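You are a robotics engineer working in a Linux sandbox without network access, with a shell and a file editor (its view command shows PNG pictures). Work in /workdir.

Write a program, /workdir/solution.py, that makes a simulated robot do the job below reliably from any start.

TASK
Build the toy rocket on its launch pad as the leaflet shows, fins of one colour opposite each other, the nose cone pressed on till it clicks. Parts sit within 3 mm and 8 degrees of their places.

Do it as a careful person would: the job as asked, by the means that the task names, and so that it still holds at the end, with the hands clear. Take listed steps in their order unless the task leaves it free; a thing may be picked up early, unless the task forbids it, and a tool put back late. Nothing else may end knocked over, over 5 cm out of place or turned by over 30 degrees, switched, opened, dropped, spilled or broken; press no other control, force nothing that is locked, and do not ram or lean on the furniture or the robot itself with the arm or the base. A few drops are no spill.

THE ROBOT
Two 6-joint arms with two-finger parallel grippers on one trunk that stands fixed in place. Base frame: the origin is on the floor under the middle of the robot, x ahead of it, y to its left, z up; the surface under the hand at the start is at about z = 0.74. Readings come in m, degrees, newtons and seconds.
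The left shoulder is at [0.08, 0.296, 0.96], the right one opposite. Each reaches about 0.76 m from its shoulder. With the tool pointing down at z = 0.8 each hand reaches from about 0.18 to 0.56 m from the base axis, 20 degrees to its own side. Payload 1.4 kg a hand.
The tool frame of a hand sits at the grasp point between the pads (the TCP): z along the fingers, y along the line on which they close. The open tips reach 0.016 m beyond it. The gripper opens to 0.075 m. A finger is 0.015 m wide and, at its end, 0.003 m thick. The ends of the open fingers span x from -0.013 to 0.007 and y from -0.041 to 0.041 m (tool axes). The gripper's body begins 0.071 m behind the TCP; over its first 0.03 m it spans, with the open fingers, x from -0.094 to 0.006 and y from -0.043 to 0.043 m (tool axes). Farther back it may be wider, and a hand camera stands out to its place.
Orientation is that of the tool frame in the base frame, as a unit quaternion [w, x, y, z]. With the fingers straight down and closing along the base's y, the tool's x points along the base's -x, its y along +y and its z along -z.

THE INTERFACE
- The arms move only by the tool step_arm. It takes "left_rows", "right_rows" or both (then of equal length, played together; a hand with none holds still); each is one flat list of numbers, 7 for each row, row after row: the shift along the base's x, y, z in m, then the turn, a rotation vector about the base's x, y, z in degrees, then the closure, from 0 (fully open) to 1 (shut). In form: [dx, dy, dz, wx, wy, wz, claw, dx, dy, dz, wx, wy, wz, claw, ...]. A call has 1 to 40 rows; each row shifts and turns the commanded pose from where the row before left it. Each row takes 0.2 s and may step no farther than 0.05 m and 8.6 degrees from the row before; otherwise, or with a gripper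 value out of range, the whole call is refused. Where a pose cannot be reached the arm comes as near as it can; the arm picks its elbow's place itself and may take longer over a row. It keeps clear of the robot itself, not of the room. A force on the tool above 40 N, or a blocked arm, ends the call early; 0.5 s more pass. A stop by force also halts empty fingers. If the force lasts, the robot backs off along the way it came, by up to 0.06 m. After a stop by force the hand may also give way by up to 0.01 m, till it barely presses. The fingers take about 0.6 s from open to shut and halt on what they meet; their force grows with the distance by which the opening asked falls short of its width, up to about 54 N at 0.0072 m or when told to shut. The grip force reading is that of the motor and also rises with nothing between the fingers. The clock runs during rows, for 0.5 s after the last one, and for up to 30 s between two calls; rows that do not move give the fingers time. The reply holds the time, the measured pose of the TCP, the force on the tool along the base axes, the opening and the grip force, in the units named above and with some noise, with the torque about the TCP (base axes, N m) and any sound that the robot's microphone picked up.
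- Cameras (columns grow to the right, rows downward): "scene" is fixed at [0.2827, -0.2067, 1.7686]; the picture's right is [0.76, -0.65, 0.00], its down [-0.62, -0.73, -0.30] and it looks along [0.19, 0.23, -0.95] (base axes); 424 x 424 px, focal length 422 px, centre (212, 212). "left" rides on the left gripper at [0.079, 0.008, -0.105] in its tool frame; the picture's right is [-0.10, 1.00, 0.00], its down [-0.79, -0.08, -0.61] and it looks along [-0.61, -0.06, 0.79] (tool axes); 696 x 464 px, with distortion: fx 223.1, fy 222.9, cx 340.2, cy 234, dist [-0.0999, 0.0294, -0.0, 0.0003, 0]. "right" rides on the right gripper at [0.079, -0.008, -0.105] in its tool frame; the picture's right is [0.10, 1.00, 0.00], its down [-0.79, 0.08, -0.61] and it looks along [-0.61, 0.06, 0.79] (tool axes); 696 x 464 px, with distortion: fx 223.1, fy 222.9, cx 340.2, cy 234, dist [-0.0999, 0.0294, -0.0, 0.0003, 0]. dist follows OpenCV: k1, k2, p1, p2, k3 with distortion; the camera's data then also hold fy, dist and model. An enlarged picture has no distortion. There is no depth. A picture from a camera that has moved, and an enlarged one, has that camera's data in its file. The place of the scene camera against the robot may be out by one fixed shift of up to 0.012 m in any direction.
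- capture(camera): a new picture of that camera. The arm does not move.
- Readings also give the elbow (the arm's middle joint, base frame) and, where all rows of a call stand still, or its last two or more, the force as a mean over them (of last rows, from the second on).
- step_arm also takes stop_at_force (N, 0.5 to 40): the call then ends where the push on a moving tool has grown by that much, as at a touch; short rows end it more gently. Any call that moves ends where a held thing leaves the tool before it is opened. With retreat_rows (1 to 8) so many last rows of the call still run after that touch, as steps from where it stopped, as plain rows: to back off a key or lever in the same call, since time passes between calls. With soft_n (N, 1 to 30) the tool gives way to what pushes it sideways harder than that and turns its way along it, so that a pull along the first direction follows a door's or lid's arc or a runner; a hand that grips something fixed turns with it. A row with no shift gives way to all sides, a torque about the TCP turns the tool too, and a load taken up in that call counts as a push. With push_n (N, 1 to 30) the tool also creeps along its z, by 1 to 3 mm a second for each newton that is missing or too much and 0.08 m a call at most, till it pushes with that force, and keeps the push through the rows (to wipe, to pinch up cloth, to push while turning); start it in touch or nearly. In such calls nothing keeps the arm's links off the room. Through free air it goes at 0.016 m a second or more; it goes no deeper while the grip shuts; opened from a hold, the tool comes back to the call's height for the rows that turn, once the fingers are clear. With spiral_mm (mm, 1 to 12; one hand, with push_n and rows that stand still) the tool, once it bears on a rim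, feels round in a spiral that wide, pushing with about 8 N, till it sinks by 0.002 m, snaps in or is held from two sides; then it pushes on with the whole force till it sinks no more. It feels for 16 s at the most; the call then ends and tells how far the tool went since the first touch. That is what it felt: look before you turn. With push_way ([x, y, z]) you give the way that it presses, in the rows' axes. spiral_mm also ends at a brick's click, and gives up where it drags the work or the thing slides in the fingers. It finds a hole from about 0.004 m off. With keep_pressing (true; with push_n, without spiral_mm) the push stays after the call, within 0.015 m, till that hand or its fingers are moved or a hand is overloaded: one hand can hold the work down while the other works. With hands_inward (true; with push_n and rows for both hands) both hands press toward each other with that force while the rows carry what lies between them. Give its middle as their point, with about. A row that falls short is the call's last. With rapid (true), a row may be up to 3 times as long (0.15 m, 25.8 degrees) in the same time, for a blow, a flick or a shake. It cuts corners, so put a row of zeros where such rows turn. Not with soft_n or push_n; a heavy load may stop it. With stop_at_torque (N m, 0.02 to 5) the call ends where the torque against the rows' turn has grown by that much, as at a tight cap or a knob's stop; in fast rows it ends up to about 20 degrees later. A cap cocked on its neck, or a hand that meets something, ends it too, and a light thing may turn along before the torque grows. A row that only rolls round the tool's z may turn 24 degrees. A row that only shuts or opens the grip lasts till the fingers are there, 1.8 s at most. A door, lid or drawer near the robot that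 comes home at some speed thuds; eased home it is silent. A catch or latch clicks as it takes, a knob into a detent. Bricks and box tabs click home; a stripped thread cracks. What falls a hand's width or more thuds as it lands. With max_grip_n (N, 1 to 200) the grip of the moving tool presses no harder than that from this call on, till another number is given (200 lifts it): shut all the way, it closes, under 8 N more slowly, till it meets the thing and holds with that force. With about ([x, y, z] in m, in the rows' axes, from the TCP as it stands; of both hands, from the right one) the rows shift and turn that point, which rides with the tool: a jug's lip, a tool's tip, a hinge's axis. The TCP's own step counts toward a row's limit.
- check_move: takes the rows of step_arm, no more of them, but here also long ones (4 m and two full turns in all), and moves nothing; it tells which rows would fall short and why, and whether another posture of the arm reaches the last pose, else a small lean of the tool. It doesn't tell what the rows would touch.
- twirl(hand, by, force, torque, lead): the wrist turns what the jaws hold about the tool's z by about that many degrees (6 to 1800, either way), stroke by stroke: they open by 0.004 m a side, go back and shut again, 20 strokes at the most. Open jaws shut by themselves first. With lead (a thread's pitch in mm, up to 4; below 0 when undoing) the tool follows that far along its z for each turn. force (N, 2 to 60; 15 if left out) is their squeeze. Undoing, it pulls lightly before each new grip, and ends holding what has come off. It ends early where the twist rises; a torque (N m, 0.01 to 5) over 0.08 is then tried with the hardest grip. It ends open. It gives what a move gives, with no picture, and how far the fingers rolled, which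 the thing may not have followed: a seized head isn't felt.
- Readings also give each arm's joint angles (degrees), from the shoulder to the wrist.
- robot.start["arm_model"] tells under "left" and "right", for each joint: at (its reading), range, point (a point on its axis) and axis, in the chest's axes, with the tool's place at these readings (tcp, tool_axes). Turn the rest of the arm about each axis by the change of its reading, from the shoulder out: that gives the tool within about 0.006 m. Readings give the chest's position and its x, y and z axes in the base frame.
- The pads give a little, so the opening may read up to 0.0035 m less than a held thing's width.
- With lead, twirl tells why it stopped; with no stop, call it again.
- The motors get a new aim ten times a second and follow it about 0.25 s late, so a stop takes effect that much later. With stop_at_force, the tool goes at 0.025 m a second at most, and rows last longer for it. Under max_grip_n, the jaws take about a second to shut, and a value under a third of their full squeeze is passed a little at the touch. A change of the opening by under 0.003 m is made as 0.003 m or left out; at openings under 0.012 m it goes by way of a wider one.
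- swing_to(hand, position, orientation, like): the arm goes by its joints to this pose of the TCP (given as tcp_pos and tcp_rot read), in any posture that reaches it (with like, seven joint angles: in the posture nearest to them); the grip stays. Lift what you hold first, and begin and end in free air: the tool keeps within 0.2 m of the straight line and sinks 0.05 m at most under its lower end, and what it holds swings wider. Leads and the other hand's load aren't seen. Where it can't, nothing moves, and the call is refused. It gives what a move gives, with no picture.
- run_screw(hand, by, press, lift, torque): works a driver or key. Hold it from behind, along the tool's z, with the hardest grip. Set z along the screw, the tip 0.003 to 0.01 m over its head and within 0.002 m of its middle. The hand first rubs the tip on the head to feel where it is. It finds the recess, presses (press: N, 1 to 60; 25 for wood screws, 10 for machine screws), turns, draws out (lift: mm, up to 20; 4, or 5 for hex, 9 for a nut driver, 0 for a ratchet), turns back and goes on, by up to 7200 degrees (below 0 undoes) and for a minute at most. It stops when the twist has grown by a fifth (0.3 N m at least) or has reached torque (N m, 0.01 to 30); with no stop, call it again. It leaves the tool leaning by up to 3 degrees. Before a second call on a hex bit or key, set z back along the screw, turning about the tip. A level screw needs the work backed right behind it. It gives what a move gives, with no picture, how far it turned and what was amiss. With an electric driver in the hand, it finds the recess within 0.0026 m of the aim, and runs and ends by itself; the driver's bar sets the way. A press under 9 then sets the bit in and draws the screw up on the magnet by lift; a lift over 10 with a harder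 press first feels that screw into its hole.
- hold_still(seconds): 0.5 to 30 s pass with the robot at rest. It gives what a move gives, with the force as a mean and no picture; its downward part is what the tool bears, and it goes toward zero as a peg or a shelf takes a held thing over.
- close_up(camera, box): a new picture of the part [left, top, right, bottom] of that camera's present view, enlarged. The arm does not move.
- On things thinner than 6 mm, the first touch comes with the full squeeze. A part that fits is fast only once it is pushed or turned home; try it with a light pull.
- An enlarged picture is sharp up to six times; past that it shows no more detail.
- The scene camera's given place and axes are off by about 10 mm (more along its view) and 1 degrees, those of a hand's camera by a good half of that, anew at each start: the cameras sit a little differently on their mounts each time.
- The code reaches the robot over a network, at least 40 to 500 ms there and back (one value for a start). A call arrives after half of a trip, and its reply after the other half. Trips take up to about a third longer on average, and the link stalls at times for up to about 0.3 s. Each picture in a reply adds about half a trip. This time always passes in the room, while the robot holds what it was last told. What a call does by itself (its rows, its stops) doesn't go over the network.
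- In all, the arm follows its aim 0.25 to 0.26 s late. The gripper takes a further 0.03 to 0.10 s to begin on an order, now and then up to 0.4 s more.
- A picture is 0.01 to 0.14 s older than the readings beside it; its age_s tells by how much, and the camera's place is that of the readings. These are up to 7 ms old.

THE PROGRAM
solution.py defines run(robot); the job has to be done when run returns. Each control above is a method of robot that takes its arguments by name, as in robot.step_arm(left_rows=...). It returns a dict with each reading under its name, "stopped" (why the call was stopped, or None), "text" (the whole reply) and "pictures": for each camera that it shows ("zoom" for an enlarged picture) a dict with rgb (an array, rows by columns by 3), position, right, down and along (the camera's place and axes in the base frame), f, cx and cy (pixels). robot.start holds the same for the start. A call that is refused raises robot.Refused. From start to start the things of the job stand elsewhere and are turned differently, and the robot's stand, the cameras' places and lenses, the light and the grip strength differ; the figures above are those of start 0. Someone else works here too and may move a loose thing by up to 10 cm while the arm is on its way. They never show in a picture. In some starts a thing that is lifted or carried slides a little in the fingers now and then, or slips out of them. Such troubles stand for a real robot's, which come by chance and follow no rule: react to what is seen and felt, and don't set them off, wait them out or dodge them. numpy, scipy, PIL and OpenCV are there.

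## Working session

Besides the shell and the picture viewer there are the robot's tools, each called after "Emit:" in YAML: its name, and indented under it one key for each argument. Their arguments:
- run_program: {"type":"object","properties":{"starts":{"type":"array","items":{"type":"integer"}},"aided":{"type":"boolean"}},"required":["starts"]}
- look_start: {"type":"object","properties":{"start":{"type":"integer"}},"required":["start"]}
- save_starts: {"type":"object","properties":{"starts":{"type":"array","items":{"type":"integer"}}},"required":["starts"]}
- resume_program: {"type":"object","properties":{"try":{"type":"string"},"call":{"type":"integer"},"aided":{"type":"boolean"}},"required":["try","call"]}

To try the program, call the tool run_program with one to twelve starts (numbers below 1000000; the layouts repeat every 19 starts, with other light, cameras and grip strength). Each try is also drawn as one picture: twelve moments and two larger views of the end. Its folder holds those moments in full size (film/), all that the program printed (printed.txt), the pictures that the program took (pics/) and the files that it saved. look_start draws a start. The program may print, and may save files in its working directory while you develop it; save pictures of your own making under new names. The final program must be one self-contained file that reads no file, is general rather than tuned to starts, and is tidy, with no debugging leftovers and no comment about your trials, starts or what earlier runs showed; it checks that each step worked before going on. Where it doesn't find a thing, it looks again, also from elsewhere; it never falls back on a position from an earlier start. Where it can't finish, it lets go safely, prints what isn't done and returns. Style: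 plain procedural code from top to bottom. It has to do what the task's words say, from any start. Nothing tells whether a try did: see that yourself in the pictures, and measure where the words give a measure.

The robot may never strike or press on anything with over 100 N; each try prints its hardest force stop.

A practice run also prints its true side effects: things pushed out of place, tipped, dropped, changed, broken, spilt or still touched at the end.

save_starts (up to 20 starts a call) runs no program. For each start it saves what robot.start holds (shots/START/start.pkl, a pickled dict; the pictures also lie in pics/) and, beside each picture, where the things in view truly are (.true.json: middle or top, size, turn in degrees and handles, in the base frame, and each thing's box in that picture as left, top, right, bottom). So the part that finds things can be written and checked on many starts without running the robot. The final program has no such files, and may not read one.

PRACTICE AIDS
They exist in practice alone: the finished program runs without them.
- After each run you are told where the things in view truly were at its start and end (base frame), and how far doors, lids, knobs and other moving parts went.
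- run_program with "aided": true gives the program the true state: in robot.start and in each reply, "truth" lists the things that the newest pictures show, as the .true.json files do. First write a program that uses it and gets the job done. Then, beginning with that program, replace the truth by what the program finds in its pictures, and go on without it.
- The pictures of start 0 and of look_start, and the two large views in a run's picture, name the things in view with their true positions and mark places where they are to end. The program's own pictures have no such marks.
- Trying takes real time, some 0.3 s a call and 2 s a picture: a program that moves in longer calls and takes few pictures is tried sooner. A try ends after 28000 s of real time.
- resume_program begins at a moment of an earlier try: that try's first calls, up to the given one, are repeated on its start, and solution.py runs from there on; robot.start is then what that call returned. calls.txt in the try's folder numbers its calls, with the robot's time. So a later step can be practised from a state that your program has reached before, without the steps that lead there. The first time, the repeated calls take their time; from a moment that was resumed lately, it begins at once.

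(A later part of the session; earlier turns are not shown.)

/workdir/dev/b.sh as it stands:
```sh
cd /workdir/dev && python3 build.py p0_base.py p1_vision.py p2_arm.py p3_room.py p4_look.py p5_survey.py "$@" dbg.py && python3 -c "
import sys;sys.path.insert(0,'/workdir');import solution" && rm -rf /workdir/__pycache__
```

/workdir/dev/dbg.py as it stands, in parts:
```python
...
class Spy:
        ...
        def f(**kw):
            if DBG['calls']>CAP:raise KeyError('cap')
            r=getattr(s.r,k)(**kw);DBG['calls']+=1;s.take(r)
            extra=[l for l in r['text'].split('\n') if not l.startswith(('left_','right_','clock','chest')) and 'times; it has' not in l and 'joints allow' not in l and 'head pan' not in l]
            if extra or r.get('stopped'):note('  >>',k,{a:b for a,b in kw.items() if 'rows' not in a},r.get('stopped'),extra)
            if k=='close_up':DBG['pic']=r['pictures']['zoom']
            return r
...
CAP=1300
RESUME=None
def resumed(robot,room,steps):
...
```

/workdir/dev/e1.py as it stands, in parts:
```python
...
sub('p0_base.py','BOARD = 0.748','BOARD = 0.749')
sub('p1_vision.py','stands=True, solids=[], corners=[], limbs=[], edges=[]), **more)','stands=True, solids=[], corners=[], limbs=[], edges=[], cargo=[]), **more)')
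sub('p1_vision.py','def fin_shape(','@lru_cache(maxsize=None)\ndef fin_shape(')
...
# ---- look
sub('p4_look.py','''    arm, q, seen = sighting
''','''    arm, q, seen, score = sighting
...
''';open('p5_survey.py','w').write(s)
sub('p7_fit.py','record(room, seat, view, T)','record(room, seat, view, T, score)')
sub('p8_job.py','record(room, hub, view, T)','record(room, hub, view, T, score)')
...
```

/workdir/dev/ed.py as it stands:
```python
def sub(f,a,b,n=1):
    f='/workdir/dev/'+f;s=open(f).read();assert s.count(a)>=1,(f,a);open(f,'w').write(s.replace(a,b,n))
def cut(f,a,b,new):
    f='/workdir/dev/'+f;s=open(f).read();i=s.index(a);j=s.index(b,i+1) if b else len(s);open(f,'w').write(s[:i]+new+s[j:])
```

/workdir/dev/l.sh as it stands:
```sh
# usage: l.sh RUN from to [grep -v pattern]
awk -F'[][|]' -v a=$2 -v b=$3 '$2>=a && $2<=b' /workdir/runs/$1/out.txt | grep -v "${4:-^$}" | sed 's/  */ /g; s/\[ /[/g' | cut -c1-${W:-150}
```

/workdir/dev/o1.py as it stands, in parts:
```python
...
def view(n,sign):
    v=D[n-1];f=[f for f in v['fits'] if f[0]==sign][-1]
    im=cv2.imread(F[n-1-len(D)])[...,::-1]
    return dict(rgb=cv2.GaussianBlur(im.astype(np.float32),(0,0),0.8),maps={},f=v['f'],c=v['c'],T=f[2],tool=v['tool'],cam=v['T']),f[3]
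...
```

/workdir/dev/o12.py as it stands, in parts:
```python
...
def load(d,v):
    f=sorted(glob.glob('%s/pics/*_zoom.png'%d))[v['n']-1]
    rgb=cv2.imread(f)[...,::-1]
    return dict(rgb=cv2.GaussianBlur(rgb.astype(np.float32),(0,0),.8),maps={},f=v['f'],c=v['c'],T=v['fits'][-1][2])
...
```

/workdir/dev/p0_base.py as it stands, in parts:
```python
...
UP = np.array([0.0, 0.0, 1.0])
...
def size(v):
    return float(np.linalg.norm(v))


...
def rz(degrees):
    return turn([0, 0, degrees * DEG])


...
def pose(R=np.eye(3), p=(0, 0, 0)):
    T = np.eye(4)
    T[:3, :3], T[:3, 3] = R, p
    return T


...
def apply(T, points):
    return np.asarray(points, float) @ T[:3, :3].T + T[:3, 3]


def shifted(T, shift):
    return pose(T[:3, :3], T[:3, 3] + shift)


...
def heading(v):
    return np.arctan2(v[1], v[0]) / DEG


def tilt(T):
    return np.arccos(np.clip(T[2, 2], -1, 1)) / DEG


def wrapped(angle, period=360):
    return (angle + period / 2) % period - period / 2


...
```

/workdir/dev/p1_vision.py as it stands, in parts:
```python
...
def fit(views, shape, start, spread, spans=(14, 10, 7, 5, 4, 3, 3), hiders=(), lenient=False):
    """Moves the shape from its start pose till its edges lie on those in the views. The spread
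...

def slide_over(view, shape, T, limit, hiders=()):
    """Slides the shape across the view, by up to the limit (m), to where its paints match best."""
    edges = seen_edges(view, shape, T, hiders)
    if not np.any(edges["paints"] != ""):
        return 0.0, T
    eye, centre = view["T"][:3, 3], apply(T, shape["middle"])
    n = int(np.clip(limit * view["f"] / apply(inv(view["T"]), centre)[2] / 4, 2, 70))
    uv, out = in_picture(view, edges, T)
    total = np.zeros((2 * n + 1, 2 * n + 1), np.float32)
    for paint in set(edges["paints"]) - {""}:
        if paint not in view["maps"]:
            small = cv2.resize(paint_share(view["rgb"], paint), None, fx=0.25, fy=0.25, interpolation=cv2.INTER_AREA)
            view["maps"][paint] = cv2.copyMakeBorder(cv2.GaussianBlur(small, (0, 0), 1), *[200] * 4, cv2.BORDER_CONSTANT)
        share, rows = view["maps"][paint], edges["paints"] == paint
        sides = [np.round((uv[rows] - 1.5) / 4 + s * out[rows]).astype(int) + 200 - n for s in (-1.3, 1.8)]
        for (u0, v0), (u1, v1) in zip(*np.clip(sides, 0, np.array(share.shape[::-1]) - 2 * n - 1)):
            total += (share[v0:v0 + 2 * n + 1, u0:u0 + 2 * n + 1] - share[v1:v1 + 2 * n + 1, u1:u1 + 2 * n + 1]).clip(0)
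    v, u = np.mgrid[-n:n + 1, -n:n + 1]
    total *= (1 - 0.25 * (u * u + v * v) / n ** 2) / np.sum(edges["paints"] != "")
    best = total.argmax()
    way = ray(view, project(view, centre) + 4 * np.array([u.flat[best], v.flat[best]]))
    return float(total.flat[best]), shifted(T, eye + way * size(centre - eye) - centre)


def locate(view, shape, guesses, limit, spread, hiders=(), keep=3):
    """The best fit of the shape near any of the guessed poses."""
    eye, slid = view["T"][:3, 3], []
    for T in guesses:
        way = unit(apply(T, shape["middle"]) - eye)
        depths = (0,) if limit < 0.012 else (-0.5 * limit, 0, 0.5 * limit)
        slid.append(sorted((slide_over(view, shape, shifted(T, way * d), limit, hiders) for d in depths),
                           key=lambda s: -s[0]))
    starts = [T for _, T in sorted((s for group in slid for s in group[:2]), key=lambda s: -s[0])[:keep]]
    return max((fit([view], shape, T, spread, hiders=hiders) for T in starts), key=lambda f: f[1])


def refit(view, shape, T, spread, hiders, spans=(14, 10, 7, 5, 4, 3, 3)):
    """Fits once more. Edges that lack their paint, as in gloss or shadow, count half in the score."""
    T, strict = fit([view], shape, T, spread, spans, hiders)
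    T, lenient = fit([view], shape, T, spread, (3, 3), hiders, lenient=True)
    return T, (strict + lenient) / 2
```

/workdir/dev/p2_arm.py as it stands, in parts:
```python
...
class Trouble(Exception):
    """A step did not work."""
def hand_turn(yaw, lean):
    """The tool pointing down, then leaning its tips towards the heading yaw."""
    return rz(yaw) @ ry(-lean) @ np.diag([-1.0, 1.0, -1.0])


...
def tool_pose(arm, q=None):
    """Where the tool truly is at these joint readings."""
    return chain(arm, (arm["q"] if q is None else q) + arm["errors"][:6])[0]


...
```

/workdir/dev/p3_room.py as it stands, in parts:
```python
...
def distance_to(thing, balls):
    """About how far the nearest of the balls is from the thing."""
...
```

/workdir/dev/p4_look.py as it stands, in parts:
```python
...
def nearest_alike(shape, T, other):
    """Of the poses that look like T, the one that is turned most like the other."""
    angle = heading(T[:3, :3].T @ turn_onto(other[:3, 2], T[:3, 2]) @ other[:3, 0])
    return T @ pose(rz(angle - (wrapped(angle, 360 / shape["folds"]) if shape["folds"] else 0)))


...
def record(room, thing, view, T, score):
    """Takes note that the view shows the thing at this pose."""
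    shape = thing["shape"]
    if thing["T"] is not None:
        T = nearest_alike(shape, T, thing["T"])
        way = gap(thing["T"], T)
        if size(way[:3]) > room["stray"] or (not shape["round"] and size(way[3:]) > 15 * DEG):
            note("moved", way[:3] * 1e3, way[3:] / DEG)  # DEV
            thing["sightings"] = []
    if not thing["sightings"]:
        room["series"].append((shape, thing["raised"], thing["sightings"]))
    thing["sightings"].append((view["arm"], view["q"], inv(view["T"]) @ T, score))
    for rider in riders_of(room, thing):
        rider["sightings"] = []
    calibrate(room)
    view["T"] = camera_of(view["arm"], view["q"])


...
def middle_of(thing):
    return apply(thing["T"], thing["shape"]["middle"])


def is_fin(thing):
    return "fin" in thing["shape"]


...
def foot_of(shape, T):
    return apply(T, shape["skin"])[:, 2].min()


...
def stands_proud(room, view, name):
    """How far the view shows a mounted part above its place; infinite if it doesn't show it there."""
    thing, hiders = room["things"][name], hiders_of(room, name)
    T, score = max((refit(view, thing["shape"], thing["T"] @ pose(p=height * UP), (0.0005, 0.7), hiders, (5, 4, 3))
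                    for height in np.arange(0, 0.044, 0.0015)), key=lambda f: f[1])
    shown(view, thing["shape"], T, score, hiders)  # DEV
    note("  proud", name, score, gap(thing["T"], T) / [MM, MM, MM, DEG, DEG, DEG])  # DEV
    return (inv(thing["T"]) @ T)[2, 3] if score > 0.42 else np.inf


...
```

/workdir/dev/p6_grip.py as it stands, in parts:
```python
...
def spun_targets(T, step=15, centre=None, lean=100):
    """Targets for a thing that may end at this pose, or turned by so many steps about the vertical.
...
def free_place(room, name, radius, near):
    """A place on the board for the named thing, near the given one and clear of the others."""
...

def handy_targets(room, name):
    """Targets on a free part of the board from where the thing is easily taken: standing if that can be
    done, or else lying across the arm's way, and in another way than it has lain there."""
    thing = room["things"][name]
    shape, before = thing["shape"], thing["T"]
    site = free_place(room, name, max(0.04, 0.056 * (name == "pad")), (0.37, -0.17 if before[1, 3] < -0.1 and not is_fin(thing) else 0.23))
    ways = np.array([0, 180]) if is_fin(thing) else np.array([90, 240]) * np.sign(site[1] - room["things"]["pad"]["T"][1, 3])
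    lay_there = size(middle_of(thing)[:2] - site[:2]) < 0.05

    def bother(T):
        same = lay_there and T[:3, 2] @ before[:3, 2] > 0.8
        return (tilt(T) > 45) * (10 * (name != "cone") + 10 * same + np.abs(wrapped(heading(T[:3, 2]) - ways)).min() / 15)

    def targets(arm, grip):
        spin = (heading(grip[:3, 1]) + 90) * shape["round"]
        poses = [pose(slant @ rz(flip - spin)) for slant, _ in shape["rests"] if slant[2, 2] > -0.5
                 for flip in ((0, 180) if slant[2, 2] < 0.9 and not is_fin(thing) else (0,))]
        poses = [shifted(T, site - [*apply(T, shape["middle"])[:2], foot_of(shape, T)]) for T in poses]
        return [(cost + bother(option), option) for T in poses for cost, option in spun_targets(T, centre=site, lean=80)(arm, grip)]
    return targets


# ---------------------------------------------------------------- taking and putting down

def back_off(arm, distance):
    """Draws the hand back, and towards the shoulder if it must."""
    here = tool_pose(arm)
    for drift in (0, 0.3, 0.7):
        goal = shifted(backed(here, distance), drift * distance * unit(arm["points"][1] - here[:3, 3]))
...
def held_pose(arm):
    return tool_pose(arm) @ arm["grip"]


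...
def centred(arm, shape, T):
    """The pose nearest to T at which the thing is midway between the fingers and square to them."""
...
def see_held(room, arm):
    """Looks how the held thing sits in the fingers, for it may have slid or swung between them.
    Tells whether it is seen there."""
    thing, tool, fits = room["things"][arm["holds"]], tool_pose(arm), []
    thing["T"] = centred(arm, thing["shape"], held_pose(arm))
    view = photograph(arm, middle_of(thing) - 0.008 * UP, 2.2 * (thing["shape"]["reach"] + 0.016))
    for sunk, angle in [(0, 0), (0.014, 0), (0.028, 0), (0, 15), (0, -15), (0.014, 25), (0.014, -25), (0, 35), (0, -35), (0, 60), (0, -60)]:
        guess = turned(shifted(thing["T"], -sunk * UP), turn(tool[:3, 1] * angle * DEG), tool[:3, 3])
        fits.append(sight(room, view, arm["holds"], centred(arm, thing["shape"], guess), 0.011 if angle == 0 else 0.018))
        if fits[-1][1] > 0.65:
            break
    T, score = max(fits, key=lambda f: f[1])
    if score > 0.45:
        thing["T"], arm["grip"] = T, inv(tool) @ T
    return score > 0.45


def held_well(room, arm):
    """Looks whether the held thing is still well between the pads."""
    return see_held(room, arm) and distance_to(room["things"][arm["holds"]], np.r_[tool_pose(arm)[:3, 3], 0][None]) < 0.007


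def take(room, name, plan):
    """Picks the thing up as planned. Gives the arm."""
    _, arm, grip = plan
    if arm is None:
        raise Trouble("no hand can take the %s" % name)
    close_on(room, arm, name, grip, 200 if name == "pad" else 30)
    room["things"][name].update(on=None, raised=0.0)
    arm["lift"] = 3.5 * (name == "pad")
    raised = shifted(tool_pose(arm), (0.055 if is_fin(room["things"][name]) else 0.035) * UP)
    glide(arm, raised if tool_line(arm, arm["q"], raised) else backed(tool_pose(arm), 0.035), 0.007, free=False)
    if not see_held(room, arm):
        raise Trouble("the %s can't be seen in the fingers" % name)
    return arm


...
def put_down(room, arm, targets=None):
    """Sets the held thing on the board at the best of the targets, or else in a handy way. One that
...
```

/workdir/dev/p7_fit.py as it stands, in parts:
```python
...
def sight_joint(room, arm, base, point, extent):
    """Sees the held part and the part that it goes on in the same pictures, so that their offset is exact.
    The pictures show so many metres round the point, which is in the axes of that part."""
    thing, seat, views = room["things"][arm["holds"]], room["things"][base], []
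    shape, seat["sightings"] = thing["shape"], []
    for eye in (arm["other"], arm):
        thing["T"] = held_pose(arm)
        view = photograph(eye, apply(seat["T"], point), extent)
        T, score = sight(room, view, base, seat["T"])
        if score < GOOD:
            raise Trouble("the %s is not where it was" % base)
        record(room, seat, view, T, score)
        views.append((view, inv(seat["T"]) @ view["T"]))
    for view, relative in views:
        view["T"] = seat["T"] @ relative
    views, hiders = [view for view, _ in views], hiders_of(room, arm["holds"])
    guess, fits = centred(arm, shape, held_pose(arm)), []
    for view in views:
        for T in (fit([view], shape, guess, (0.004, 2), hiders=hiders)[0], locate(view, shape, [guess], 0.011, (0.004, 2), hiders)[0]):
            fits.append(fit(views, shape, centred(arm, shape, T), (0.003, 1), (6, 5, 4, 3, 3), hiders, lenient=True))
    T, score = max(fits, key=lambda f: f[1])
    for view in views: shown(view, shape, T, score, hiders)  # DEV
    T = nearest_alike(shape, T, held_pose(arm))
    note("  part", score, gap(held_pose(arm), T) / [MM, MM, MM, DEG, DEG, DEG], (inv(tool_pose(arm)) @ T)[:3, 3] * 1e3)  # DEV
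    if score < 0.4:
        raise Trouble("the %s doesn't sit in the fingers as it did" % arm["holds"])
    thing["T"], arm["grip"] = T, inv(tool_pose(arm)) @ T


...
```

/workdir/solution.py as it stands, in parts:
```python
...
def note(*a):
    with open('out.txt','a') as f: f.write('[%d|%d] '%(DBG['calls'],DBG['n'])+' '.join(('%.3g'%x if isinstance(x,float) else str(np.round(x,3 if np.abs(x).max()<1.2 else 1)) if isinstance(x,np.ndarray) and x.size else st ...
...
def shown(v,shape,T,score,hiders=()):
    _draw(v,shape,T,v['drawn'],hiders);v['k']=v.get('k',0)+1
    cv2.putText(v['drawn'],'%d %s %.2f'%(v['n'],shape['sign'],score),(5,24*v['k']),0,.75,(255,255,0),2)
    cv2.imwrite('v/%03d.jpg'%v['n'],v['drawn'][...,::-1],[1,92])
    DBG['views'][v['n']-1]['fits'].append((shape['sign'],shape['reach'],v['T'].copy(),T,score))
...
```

```bash
cd /workdir/dev; cat > /tmp/e.py <<'E'
from ed import *
cut('p7_fit.py','    guess, fits = centred(arm, shape, held_pose(arm)), []','    for view in views: shown','''    guess = centred(arm, shape, held_pose(arm))
    starts = [centred(arm, shape, T) for view in views
              for T, _ in (fit([view], shape, guess, (0.004, 2), hiders=hiders), locate(view, shape, [guess], 0.011, (0.004, 2), hiders))]
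    for _ in range(2):
        T, score = best_fit(fit(views, shape, start, (0.003, 1), (6, 5, 4, 3, 3), hiders, lenient=True) for start in starts)
        starts = [T @ pose(p=rise * UP) for rise in (0, 0.003, -0.003)]
''')
sub('p1_vision.py','def slide_over(','''def best_fit(fits):
    """Of these poses with their scores, the one with the highest."""
    return max(fits, key=lambda pair: pair[1])


def slide_over(''')
sub('p1_vision.py','''    return max((fit([view], shape, T, spread, hiders=hiders) for T in starts), key=lambda f: f[1])''','''    return best_fit(fit([view], shape, T, spread, hiders=hiders) for T in starts)''')
sub('p4_look.py','''    T, score = max(fits, key=lambda f: f[1])
    T = nearest_alike(shape, T, guess)''','''    T, score = best_fit(fits)
    T = nearest_alike(shape, T, guess)''')
sub('p4_look.py','''    T, score = max((refit(view, thing["shape"], thing["T"] @ pose(p=height * UP), (0.0005, 0.7), hiders, (5, 4, 3))
                    for height in np.arange(0, 0.044, 0.0015)), key=lambda f: f[1])''','''    T, score = best_fit(refit(view, thing["shape"], thing["T"] @ pose(p=height * UP), (0.0005, 0.7), hiders, (5, 4, 3))
                        for height in np.arange(0, 0.044, 0.0015))''')
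sub('p6_grip.py','''    T, score = max(fits, key=lambda f: f[1])''','''    T, score = best_fit(fits)''')
sub('p4_look.py','''    """Takes note that the view shows the thing at this pose."""
    shape = thing["shape"]
''','''    """Takes note that the view shows the thing at this pose. A standing fin may be seen edge-on,
    so its distance is taken from the board that it stands on."""
    shape = thing["shape"]
    if is_fin(thing) and tilt(T) < 12 and abs(T[2, 3] - room["floor"]) < 0.012:
        way = apply(T, shape["middle"]) - view["T"][:3, 3]
        T = shifted(T, way * (room["floor"] - T[2, 3]) / way[2])
''')
cut('p6_grip.py','def held_well(','def take(','''def held_well(room, arm):
    """Looks whether the held thing is still well between the pads. A fin is held by their tips."""
    thing = room["things"][arm["holds"]]
    return see_held(room, arm) and distance_to(thing, np.r_[tool_pose(arm)[:3, 3], 0][None]) < 0.007 + 0.009 * is_fin(thing)


''')
cut('p6_grip.py','def handy_targets(','# ---------------------------------------------------------------- taking and putting','''def handy_targets(room, name):
    """Targets on free parts of the board from where the thing is easily taken: standing if that can be
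    done, or else lying across the arm's way, and in another way than it has lain there.
    As a last resort, a held thing goes down as it hangs."""
    thing = room["things"][name]
    shape, before, middle = thing["shape"], thing["T"], middle_of(thing)
    sides = (-0.17, 0.23) if middle[1] < -0.1 and not is_fin(thing) else (0.23, -0.17)
    sites = [free_place(room, name, 0.056 if name == "pad" else 0.04, (0.37, y)) for y in sides]

    def bother(T, site):
        ways = np.array([0, 180]) if is_fin(thing) else np.array([90, 240]) * np.sign(site[1] - room["things"]["pad"]["T"][1, 3])
        same = size(middle[:2] - site[:2]) < 0.05 and T[:3, 2] @ before[:3, 2] > 0.8
        lying = 10 * (name != "cone") + 10 * same + np.abs(wrapped(heading(T[:3, 2]) - ways)).min() / 15
        return lying * (tilt(T) > 45) + 15 * (site is sites[1])

    def targets(arm, grip):
        spin, options = (heading(grip[:3, 1]) + 90) * shape["round"], []
        slants = [(0, slant @ rz(flip - spin)) for slant, _ in shape["rests"] if slant[2, 2] > -0.5
                  for flip in ((0, 180) if slant[2, 2] < 0.9 and not is_fin(thing) else (0,))]
        for extra, slant in slants + [(40, hand_turn(0, 25) @ grip[:3, :3].T)] * (arm["holds"] == name):
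            for site in sites:
                T = pose(slant, site - [*(slant @ shape["middle"])[:2], foot_of(shape, pose(slant))])
                options += [(extra + cost + bother(option, site), option) for cost, option in spun_targets(T, centre=site, lean=80)(arm, grip)]
        return options
    return targets


''')
E
PYTHONPATH=. python3 /tmp/e.py; cat x_drop.py; cat ed.py
```

```text
_thread=thread
DROPS=[0,None,1,None]
def thread(room,arm,base,*a):
    k=DROPS.pop(0) if DROPS else None
    if k is not None and base=='hub' and 'fin' in arm['holds']:
        if k==0:
            c=(middle_of(room['things']['holder'])+middle_of(room['things']['pad']))/2
            carry(room,arm,pose(held_pose(arm)[:3,:3],[c[0]-0.03,c[1],room['floor']+0.06]))
        set_jaws(arm,0.03);set_jaws(arm,0)
        raise Trouble('test drop')
    return _thread(room,arm,base,*a)
def sub(f,a,b,n=1):
    f='/workdir/dev/'+f;s=open(f).read();assert s.count(a)>=1,(f,a);open(f,'w').write(s.replace(a,b,n))
def cut(f,a,b,new):
    f='/workdir/dev/'+f;s=open(f).read();i=s.index(a);j=s.index(b,i+1) if b else len(s);open(f,'w').write(s[:i]+new+s[j:])
```

```bash
cd /workdir/dev; cat > x_put.py <<'E'
_thread=thread
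PUTS=[1,0,1]
def thread(room,arm,base,*a):
    if PUTS and PUTS.pop(0) and 'fin' in arm['holds']:
        put_down(room,arm)
        raise Trouble('test put')
    return _thread(room,arm,base,*a)
E
sed -i "s/^RESUME=None/RESUME=('028_start130',6)/" dbg.py; sh b.sh p6_grip.py p7_fit.py p8_job.py x_put.py; sed -i "s/^RESUME=(.*/RESUME=None/" dbg.py
```

```text
(no output)
```

Emit:
resume_program:
  try: "028_start130"
  call: 261
  aided: true

```text
start 130: the program ran to its end; ended at 1157 s after 345 calls; force stops 0; side effects: none; picture: runs/029_start130/film.png
truly, at the start (base frame, m): launch pad middle [0.424, 0.061, 0.791], turned 98.0 degrees; fin hub middle [0.219, 0.002, 0.782], turned 67.0 degrees; yellow rocket fin middle [0.314, -0.12, 0.775], turned 174.0 degrees; blue rocket fin middle [0.31, -0.156, 0.775], turned 174.0 degrees; yellow rocket fin middle [0.307, -0.192, 0.775], turned 174.0 degrees; blue rocket fin middle [0.303, -0.228, 0.775], turned 174.0 degrees; rocket body tube middle [0.314, 0.267, 0.796], turned 6.0 degrees; nose cone middle [0.414, 0.211, 0.769], turned 61.0 degrees; fin holder middle [0.307, -0.174, 0.756], turned -96.0 degrees; green project board middle [0.315, 0.016, 0.744], turned -96.0 degrees; rocket leaflet middle [0.675, -0.129, 0.873], turned -108.0 degrees
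truly, at the end (base frame, m): launch pad middle [0.394, 0.038, 0.791], turned 85.0 degrees; fin hub middle [0.394, 0.038, 0.796], turned -43.0 degrees; yellow rocket fin middle [0.366, 0.064, 0.789], turned 137.0 degrees; blue rocket fin middle [0.368, 0.01, 0.789], turned -133.0 degrees; yellow rocket fin middle [0.422, 0.012, 0.789], turned -43.0 degrees; blue rocket fin middle [0.42, 0.066, 0.789], turned 47.0 degrees; rocket body tube middle [0.394, 0.038, 0.86], turned -25.0 degrees; nose cone middle [0.394, 0.038, 0.929], turned -143.0 degrees; fin holder middle [0.307, -0.17, 0.756], turned -95.0 degrees; green project board middle [0.315, 0.016, 0.744], turned -96.0 degrees
Trouble: test put
Trouble: test put
Trouble: the left arm was stopped in row 7 (left hand): the held thing left the tool; the commanded pose is now the measured one
The rocket is built.
```

```bash
cd /workdir/dev; W=150 sh l.sh 029_start130 261 420 "travel\|look from\|trim\|felt\|sight hub" | head -120
```

```text
[261|0] turn hub 0.97 right -87.3
[268|2] at grip hub [-0.119 0.146 0.908]
[270|2] width 27.8 of 28.8 15.2
[275|3] quarters [757. 33. 732. 33.] {2: 'yellow', 0: 'yellow'} [[6, 229, 0], [217, 18, 0], [0, 158, 0], [128, 9, 0]]
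[275|3] plan first blue fin 10.6 right [0.157 -0.017 -0.987] [33. 0. 32.]
[278|4] sight holder right [0.779 0.165 0.177 0.779] [0.272 0.597 0.328 -0.063 -0.489 -0.004]
[278|4] proud first blue fin 0.808 [0.123 0.192 -0.156 0.11 -0.035 0.431]
[281|5] sight holder right [0.712 0.18 0.193 0.712] [-0.033 0.511 -0.169 -0.109 0.091 -0.174]
[281|5] proud first blue fin 0.648 [0.052 0.309 -0.144 0.256 0.062 0.373]
[287|5] at grip first blue fin [1.8 0.6 0.9]
[289|5] width 3.2 of 4 32.5
[291|6] sight first blue fin right [0.929] [8.3 1.8 -9.2 0.2 -0.1 3.1]
[291|6] free place first blue fin [0.146 0.39 0.29 ]
[291|6] free place first blue fin [0.063 0.4 -0.16 ]
[291|6] target first blue fin 15.1
[293|7] sight first blue fin right [0.877] [-1.9 -1.2 2.9 -0.4 0.1 -0.4]
[295|7] put down [1.1 0.9 4.7 0.1 -0.2 0.1]
[299|8] sight first blue fin right [0.982] [-3.3 -2.5 -0.8 -0.2 1. 0.7]
[299|8] TROUBLE test put
[307|10] search pad left [0.349 0.029 0.772] 0.951 [0.391 0.042 0.746] 0.49 0.746
[308|11] search holder left [0.296 -0.138 0.772] 0.899 [0.307 -0.175 0.742] 1.07 0.74
[309|12] search tube left [0.402 0.213 0.772] 0.127 [0.449 0.166 0.798] 90.8 0.775
[309|12] search cone left [0.402 0.213 0.772] 0.969 [0.388 0.19 0.776] 104 0.748
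[312|14] search tube left [0.322 0.265 0.772] 0.915 [0.313 0.271 0.746] 0.709 0.746
[312|14] pad [0.392 0.042 0.789] err [-1.2 3.6 -2.2] tilt 0.471 0 yaw -15 85 n 1
[312|14] hub [0.392 0.042 0.793] err [-1.1 3.6 -2.8] tilt 0.471 0 yaw 136 136 n 0
[312|14] holder [0.307 -0.175 0.749] err [0.3 -2.5 -7.1] tilt 1.08 0 yaw -5.75 -95 n 1
[312|14] tube [0.313 0.271 0.793] err [-1. 3.6 -3.2] tilt 0.701 0 yaw 1.1 6 n 1
[312|14] cone [0.406 0.216 0.768] err [-3.2 3.4 -0.9] tilt 104 103 yaw -145 107 n 1
[312|14] first yellow fin [0.419 0.015 0.786] err [-0.7 3.8 -2.7] tilt 0.471 1 yaw -44.3 -45 n 0
[312|14] second yellow fin [0.364 0.068 0.787] err [-0.7 4.5 -2.4] tilt 0.471 1 yaw 136 137 n 0
[312|14] first blue fin [0.393 -0.166 0.77 ] err [-2.3 1.2 -1. ] tilt 1.19 0 yaw -149 -150 n 0
[312|14] second blue fin [0.304 -0.228 0.769] err [-0.2 -2.1 -5.6] tilt 1.08 0 yaw 174 175 n 0
[312|14] left [-0.8 -0.2 0.8 -0.2 -1.2 -4.2] [0.898 0.025 -0.587] [-0.661 0.592 0.212] slack [-0.736 -0.659 -1.158 -1.03 -0.652 -0.641 0.37 0.73 0.855
[312|14] right [-0.117 0.588 -0.244 0.063 -0.714 0.132] [1.092 -0.098 -0.534] [0.208 -0.165 0.118] slack [-0.5 -0.8 -1.9 -0.6 -0.7 -0.5 0.4 1.6 0.6 0.
[312|14] floor 47.1 far 0.50750667 cpu 11.5
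[314|15] sight holder right [0.712 0.254 0.427 0.414] [-1.5 4.6 3.7 1.2 0.5 0.5]
[314|15] fin first blue fin [0.035 0.035]
[314|15] fin first blue fin [0.035 0.035]
[314|15] fin first blue fin [0.025 0.025]
[314|15] fin first blue fin [0.612 0.612]
[316|16] sight holder right [0.767 0.306 0.264 0.767] [0.824 -1.136 -0.055 -0.701 -0.048 -0.371]
[316|16] fin second blue fin [0.]
[316|16] fin second blue fin [0.022]
[316|16] fin second blue fin [0.014]
[320|18] search second blue fin left [0.392 -0.157 0.772] 0.939 [0.416 -0.157 0.742] 0.419 0.742
[323|19] quarters [694.3 20.7 669.3 20.7] {2: 'yellow', 0: 'yellow'} [[3, 232, 0], [203, 17, 0], [0, 235, 0], [0, 0, 0]]
[323|19] plan first blue fin 12 right [0.167 -0.027 -0.986] [33. 0. 32.]
[326|20] sight holder right [0.937] [0.535 0.251 -0.472 0.604 0.744 0.466]
[326|20] proud first blue fin 0.954 [-0.17 0.044 -0.227 -0.01 0.086 0.09 ]
[329|21] sight holder right [0.723 0.269 0.489 0.793] [0.641 0.866 0.893 0.231 -0.181 0.126]
[329|21] proud first blue fin 0.689 [-0.034 0.01 -0.153 -0.055 0.113 0.102]
[333|21] at grip first blue fin [-0.322 -0.675 -0.079]
[335|21] width 3.2 of 4 34
[337|22] sight first blue fin right [0.968] [3.2 2.1 -6.2 0.2 -0.2 2.8]
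[342|24] part 0.587 [-3.1 -6.7 7.6 -0.2 -0.6 -3. ] [-22.5 -0.6 35.7]
[342|24] first seen [11.3 1.5 26.5 0.6 -4.2 -3.3]
[349|26] part 0.789 [1.4 0.9 -1.1 -0.9 0.2 -0.5] [-23.9 -1. 37. ]
[349|26] hover [-0.6 1.2 3.8 0.4 -3.5 -0.5] lands 0.693
[354|28] part 0.794 [-0.898 0.168 0.751 0.369 -0.569 1.159] [-23.5 -0.2 36.2]
[354|28] DOWN first blue fin 0 [-0.9 -0.8 0. 0.1 -3.6 -2.6] [-1.4, -1.2, 0.9]
[362|30] part 0.805 [0.154 -0.403 0.077 0.348 0.228 -0.712] [-23.3 -0.6 36.1]
[362|30] hover [0.9 0.8 2.6 -0.3 -4.1 -1.1] lands 1.81
[367|32] part 0.825 [-0.5 2.3 0.5 0.7 0.8 2.2] [-24.5 1.4 35.8]
[367|32] DOWN first blue fin 0 [0.1 -1.5 -5.3 -1.5 -4. 1.3] [0.2, 0.8, 0.4]
[368|32] slide 0.015 [-0.6 -1.7 -3.2 -0.4 -0.1 0. ] [3.3, 2.6, 0.0]
[369|32] slide 0.027 [-0.7 -1.5 1.8 -0.4 0.2 0. ] [-0.7, 1.0, 0.9]
[370|32] slide 0.038 [-0.9 -1.4 1.8 -0.4 0.4 0. ] [-0.2, 0.0, 0.9]
[371|32] slide 0.0482 [-1. -1.2 6.9 -0.3 0.6 0. ] [-2.6, -1.1, 4.7]
[375|33] proud first blue fin 0.681 [0.365 0.91 1.046 0.433 -0.09 0.103]
[375|33] CHECKPOINT 7 375
[375|33] turn hub 2.39 right -176
[383|35] at grip hub [0.853 -0.442 -0.16 ]
[385|35] width 28.5 of 28.8 15.9
[390|36] quarters [689.5 37.5 232. 37.5] {2: 'yellow', 0: 'yellow', 1: 'blue'} [[0, 0, 0], [0, 0, 235], [0, 232, 0], [197, 38, 0]]
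[390|36] plan second blue fin 5 right [0.483 0.301 -0.822] [26. 0. 32.]
[393|37] sight second blue fin right [0.948] [4.3 -0.7 -3.8 -0.6 0.9 -0.9]
[396|38] sight second blue fin right [0.876] [3.5 2.6 -3.5 -0. 0.2 0.2]
[397|38] at grip second blue fin [-0.861 0.265 -0.737]
[399|38] width 3.2 of 4 31.8
[401|39] sight second blue fin right [0.783 0.623] [6.4 5.8 -3.3 0.7 -1.5 2.7]
[401|39] free place second blue fin [0.153 0.31 0.15 ]
[401|39] free place second blue fin [0.065 0.4 -0.16 ]
[401|39] target second blue fin 0.0917
[403|40] sight second blue fin right [0.813] [0.7 0.3 -1.2 -1.4 -0.3 0. ]
[405|40] put down [-1.4 -2. -0.6 -0.6 0.3 0.1]
[409|41] sight second blue fin right [0.949] [-0.3 -2.1 0.6 -1. 1.4 -0.1]
[409|41] TROUBLE test put
[417|43] search pad left [0.349 0.028 0.772] 0.933 [0.392 0.041 0.746] 0.552 0.745
[418|44] search holder left [0.297 -0.14 0.772] 0.813 [0.308 -0.175 0.742] 0.481 0.741
[419|45] search tube left [0.318 0.266 0.772] 0.901 [0.313 0.269 0.746] 0.579 0.746
[419|45] search cone left [0.318 0.266 0.772] 0.257 [0.294 0.271 0.834] 106 0.804
[420|46] search cone left [0.403 0.212 0.772] 0.964 [0.389 0.189 0.776] 104 0.748
```

View /workdir/runs/029_start130/film.png

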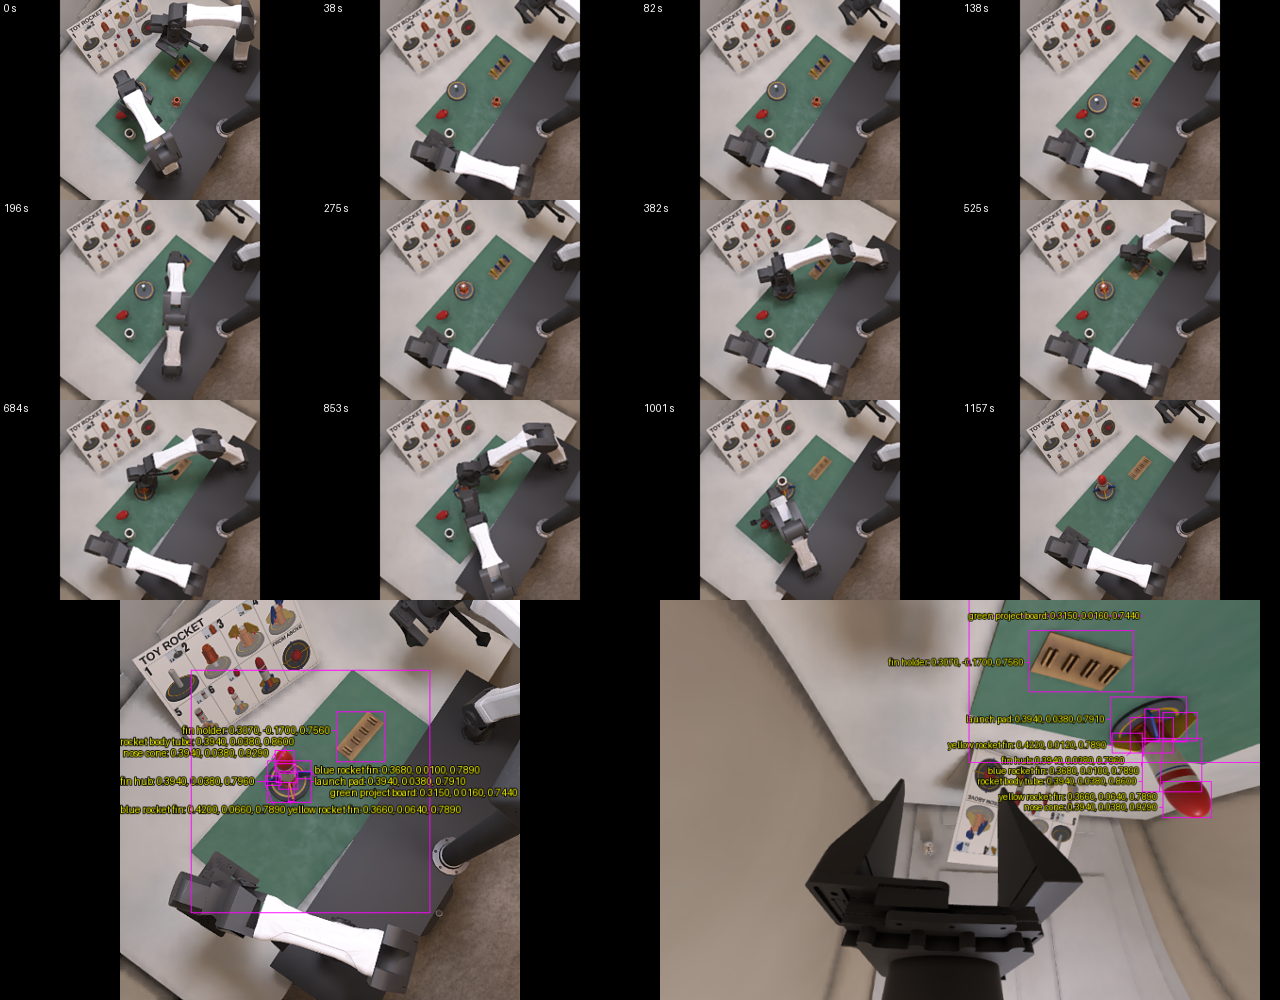

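```bash
cd /workdir; python3 - <<'E'
import glob,json
for f in sorted(glob.glob('shots/*/pics/*scene*.true.json')):
    d=json.load(open(f)); L=d if isinstance(d,list) else d.get('things',d)
    print(f.split('/')[1],[(t['name'][:6],t['centre']) for t in L if 'board' in t['name'] or 'pad' in t['name']], len(L))
E
```

```text
0 [('launch', [0.506, 0.139, 0.791]), ('green ', [0.426, 0.062, 0.744])] 10
1 [('launch', [0.567, 0.044, 0.791]), ('green ', [0.428, 0.048, 0.744])] 10
10 [('launch', [0.428, 0.166, 0.791]), ('green ', [0.337, 0.053, 0.744])] 10
1007 [('launch', [0.506, 0.139, 0.791]), ('green ', [0.426, 0.062, 0.744])] 10
11 [('launch', [0.406, 0.026, 0.791]), ('green ', [0.342, -0.005, 0.744])] 11
12 [('launch', [0.576, 0.037, 0.791]), ('green ', [0.433, 0.009, 0.744])] 10
13 [('launch', [0.488, -0.101, 0.791]), ('green ', [0.345, -0.015, 0.744])] 11
14 [('launch', [0.525, 0.037, 0.791]), ('green ', [0.398, -0.089, 0.744])] 10
15 [('launch', [0.403, 0.027, 0.791]), ('green ', [0.289, 0.003, 0.744])] 11
16 [('launch', [0.424, 0.061, 0.791]), ('green ', [0.315, 0.017, 0.744])] 11
17 [('launch', [0.559, -0.117, 0.791]), ('green ', [0.402, -0.057, 0.744])] 10
18 [('launch', [0.496, 0.048, 0.791]), ('green ', [0.354, 0.013, 0.744])] 10
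19 [('launch', [0.506, 0.139, 0.791]), ('green ', [0.426, 0.062, 0.744])] 10
2 [('launch', [0.535, -0.082, 0.79]), ('green ', [0.373, -0.043, 0.744])] 10
3 [('launch', [0.498, 0.081, 0.791]), ('green ', [0.413, 0.065, 0.744])] 11
38 [('launch', [0.506, 0.139, 0.791]), ('green ', [0.426, 0.062, 0.744])] 10
4 [('launch', [0.483, 0.041, 0.791]), ('green ', [0.346, 0.044, 0.744])] 10
5 [('launch', [0.556, 0.097, 0.791]), ('green ', [0.476, 0.094, 0.744])] 10
52314 [('launch', [0.399, 0.008, 0.791]), ('green ', [0.343, -0.066, 0.744])] 10
6 [('launch', [0.513, 0.099, 0.791]), ('green ', [0.409, 0.095, 0.744])] 10
7 [('launch', [0.399, 0.008, 0.791]), ('green ', [0.343, -0.066, 0.744])] 10
700001 [('launch', [0.498, 0.081, 0.791]), ('green ', [0.413, 0.065, 0.744])] 10
8 [('launch', [0.393, 0.15, 0.791]), ('green ', [0.335, 0.095, 0.744])] 10
9 [('launch', [0.488, 0.15, 0.791]), ('green ', [0.347, 0.089, 0.744])] 10
```

```bash
cd /workdir/dev; cat > f.sh <<'E'
cd /workdir/dev && python3 build.py --final p0_base.py p1_vision.py p2_arm.py p3_room.py p4_look.py p5_survey.py p6_grip.py p7_fit.py p8_job.py
E
sh f.sh; cd ..; wc solution.py; python3 -m pyflakes solution.py 2>&1 | head; python3 -m pycodestyle --max-line-length=140 solution.py 2>&1 | head -3; python3 - <<'E'
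import ast,re
s=open('/workdir/solution.py').read();t=ast.parse(s)
for f in ast.walk(t):
    if isinstance(f,ast.FunctionDef):
        if len(re.findall(r'\b%s\b'%f.name,s))<2:print('unused fn',f.name)
        st={n.id for n in ast.walk(f) if isinstance(n,ast.Name) and isinstance(n.ctx,ast.Store)}|{a.arg for a in f.args.args}
        ld={n.id for n in ast.walk(f) if isinstance(n,ast.Name) and isinstance(n.ctx,ast.Load)}
        if st-ld-{'_'}:print(f.name,'unused',st-ld-{'_'})
for n in t.body:
    if isinstance(n,ast.Assign):
        for x in ast.walk(n.targets[0]):
            if isinstance(x,ast.Name) and len(re.findall(r'\b%s\b'%x.id,s))<2:print('unused const',x.id)
L=s.split('\n');print('long',[(i+1,len(l)) for i,l in enumerate(L) if len(l)>130].__len__(),max(map(len,L)))
print([f.name for f in t.body if isinstance(f,ast.FunctionDef) and not ast.get_docstring(f)])
print(re.findall(r'\n\n\n\n',s).__len__(), 'note(' in s, 'DEV' in s, 'shown(' in s)
E
```

```text
 2071 12873 97568 solution.py
python3.13: No module named pyflakes
python3.13: No module named pycodestyle
look_from unused {'cost'}
target_for unused {'cost'}
fetch_fin unused {'fin'}
long 27 152
['unit', 'size', 'turn_vector', 'rx', 'ry', 'rz', 'squared_up', 'pose', 'inv', 'apply', 'shifted', 'turned', 'heading', 'tilt', 'wrapped', 'ramp', 'add_solid', 'add_line', 'add_circle', 'block', 'finished', 'hub_shape', 'fin_shape', 'pad_shape', 'tube_shape', 'cone_shape', 'fingers_shape', 'holder_shape', 'project', 'ray', 'read_pose', 'camera_pose', 'new_arm', 'take_reading', 'eased', 'joint_line', 'glide', 'set_jaws', 'arm_balls', 'loose_things', 'load_of', 'side_of', 'home_pose', 'go_home', 'bearing', 'camera_of', 'middle_of', 'is_fin', 'in_holder', 'foot_of', 'on_level', 'covers', 'new_room', 'upright', 'opening_for',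 'held_pose', 'carry_to', 'let_go', 'mount_hub', 'slot_place', 'mount_fin', 'mount_tube', 'clicked', 'forget_clicks', 'mount_cone', 'look_again', 'run']
1 False False False
```

```bash
cd /workdir/dev; awk 'length>125 && !/# DEV/ {print FILENAME":"FNR": "$0}' p[0-8]_*.py; grep -n -B3 -A3 -P '^$' ../solution.py >/dev/null; python3 - <<'E'
s=open('/workdir/solution.py').read();i=s.index('\n\n\n\n');print(repr(s[i-80:i+80]))
E
```

```text
p1_vision.py:11:     yaws = [np.arange(0, 360 / folds if folds else 1, 22.5) if abs(slant[2, 2]) > 0.9 else np.arange(0, 360, 15) for slant in rests]
p1_vision.py:65: def hub_shape(rf=24.1, zf=3.53, rb=16.13, zs=49.7, rs=14.46, ri=9.8, ro=21.93, wi=4.41, wo=6.27, rl=19.77, wg=2.43, rk=16.1, H=65.45):
p1_vision.py:66:     shape = new_shape("orange", 4, [ry(0), ry(90) @ rz(45), ry(90), ry(180)], decoys=[pose(rz(a)) for a in (45, 15, -15, 30, -30)])
p1_vision.py:131:     add_turned(shape, [(21.35, 11.5), (21.4, 22), (20.6, 32), (18.8, 41.1), (16.25, 49.15), (13.45, 55.3), (10, 60.45), (5.8, 64.1), (1.5, 66.2)], True)
p1_vision.py:138: def fingers_shape(opening, x0=5.3, a0=-5.9, a1=-19.4, a2=-26.9, a3=-41.5, t0=2.8, t1=5.5, t2=7.6, t3=17.6, z1=0.8, z2=-11.5, z3=-35.3):
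p2_arm.py:37:                axes=unit(axes @ chest[:3, :3].T), tool=chest @ pose(squared_up(np.array(model["tool_axes"]).T), model["tcp"]),
p2_arm.py:99:     return np.where(np.abs(lead) > SLACK / 2, read - np.sign(lead) * BACKLASH, np.clip(arm["q"], read - BACKLASH, read + BACKLASH))
p2_arm.py:149:         arm["slack"] = np.clip(arm["slack"] + 0.3 * taught * np.clip(last - arm["q"], -1.5 * DEG, 1.5 * DEG), -2.4 * DEG, 2.4 * DEG)
p2_arm.py:198:     take_reading(arm, arm["robot"].swing_to(hand=arm["side"], position=T[:3, 3].tolist(), orientation=orientation.tolist(), like=like.tolist()))
p3_room.py:53:     return [thing for name, thing in room["things"].items() if thing["T"] is not None and name not in but and not holding(room, name)]
p3_room.py:66:     least = min(body_room(arm, q, opening), 2 * (np.min(balls[:, 2] - balls[:, 3]) - (room["floor"] if floor is None else floor)))
p4_look.py:164:     cargo = [(fin_shape("yellow or blue"), fin["on"][1]) for fin in room["things"].values() if name == "holder" and in_holder(fin)]
p4_look.py:308:                for dy in (0, -12, 12, -25, 25, -45, 45) for dl in (0, -8, 8, -16, 16, -28) for dd in (0, 0.02, 0.04, 0.07, 0.11)]
p5_survey.py:18:     things.update({name: new_thing(fin_shape(name.split()[1]), ("holder", place)) for name, place in zip(FINS, HOLDER_PLACES)})
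p5_survey.py:69:     room["far"] = 0.02 + max(room["board"][:, 0].max(), *(apply(t["T"], t["shape"]["skin"])[:, 0].max() for t in loose_things(room)))
p5_survey.py:80:         votes = votes + cv2.remap(paint_share(view["rgb"], "green").astype(np.float32), uv[..., 0], uv[..., 1], cv2.INTER_LINEAR)
p5_survey.py:90:     names, places = [name for name in FINS if name not in rocket_parts(room) and not holding(room, name)], list(HOLDER_PLACES)
p5_survey.py:100:             fits = [(locate(view, things[name]["shape"], [holder["T"] @ place], 0.006, (0.002, 2), hiders)[1], name) for name in names]
p6_grip.py:88:              inv(T) @ pose(hand_turn(heading(T[:3, 2]) + flip, lean) @ rx(roll), apply(T, height * UP)) @ pose(p=[0, 0, -0.004 - abs(roll) / 3000]))
p6_grip.py:89:             for arm in room["arms"] for flip in (0, 180) for lean in (-30, -22, -12, 0, 12, 25, 35, 45) for roll in (0, -18, 18)]
p6_grip.py:96:              pose(hand_turn(yaw, lean), [0, 0, 0.04])) for arm in room["arms"] for yaw in (0, 90, 180, 270) for lean in (25, 15, 35, 5, -5, -15)]
p6_grip.py:108:     return [(abs(lean) / 10, arm, inv(T) @ pose(hand_turn(heading(T[:3, 2]) + flip, lean), apply(T, [0.022, 0, 0.008]) + 0.011 * UP))
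p6_grip.py:124:     return top_grips(room, name, *dict(pad=(0.062, (30, 20, 40, 50)), tube=(0.078, (28, 20, 36, 10)), cone=(0.03, (25, 15, 35, 45)))[name])
p6_grip.py:133:                                + max(0, 115 - tilt(option @ grip)) / 10, option) for option in options if tilt(option @ grip) > 180 - lean]
p6_grip.py:146:                 cost += 1.5 * np.sum((0.04 - gaps).clip(0)) + 10 * np.sum((0.015 - gaps).clip(0)) + 5 * max(0, 0.003 - inside)
p6_grip.py:162:         ways = np.array([0, 180]) if is_fin(thing) else np.array([90, 240]) * np.sign(site[1] - room["things"]["pad"]["T"][1, 3])
p6_grip.py:174:                 options += [(extra + cost + bother(option, site), option) for cost, option in spun_targets(T, centre=site, lean=80)(arm, grip)]
p6_grip.py:263:     for sunk, angle in [(0, 0), (0.014, 0), (0.028, 0), (0, 15), (0, -15), (0.014, 25), (0.014, -25), (0, 35), (0, -35), (0, 60), (0, -60)]:
p7_fit.py:24:               for T, _ in (fit([view], shape, guess, (0.004, 2), hiders=hiders), locate(view, shape, [guess], 0.011, (0.004, 2), hiders))]
p8_job.py:17:         put_down(room, holding(room, "pad") or take(room, "pad", plan_grip(room, "pad", grips_for(room, "pad"), targets)), targets)
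p8_job.py:42:             look_from(room, arm, middle_of(thing), bearing(arm, middle_of(thing)) + 35 * (arm is worker and is_fin(thing)), 45, 0.24)
p8_job.py:109:     hiders = [(shape, T, 1) for shape, T in [*hiders_of(room, "hub"), (things["hub"]["shape"], things["hub"]["T"])] if "fin" not in shape]
p8_job.py:115:     shares = {paint: cv2.dilate(paint_share(view["rgb"], paint), np.ones((7, 7)))[v[inside], u[inside]] for paint in ("yellow", "blue")}
p8_job.py:123:     scores = [sum(votes[(slot + quarter) % 4][taken.get(slot)] for slot in range(4)) + 25 * (quarter == 0) for quarter in range(4)]
p8_job.py:150:                 cost = abs(sweep) / 90 + abs(aside) / 40 + (arm is room["arms"][0]) + (lean < 10) + 5 * (abs(sweep) < abs(angle))
p8_job.py:153:                         cost += strain(room, arm, turned(backed(hub["T"] @ grip, back), rz(share * sweep), centre), 0.056, rocket_parts(room))
p8_job.py:322:     steps = [("finding the parts", survey), ("setting the pad down", place_pad), ("the hub", mount_hub), ("finding the fins", find_fins),
p8_job.py:323:              *(("the " + name, mount_fin, name) for name in FINS), ("the body tube", mount_tube), ("the nose cone", press_cone)]
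'ing is, in the axes of this pose."""\n    return (inv(T) @ held_pose(arm))[:3, 3]\n\n\n\n\ndef rate_of(arm, joint, T):\n    """How the held thing moves, in the axes of'
```

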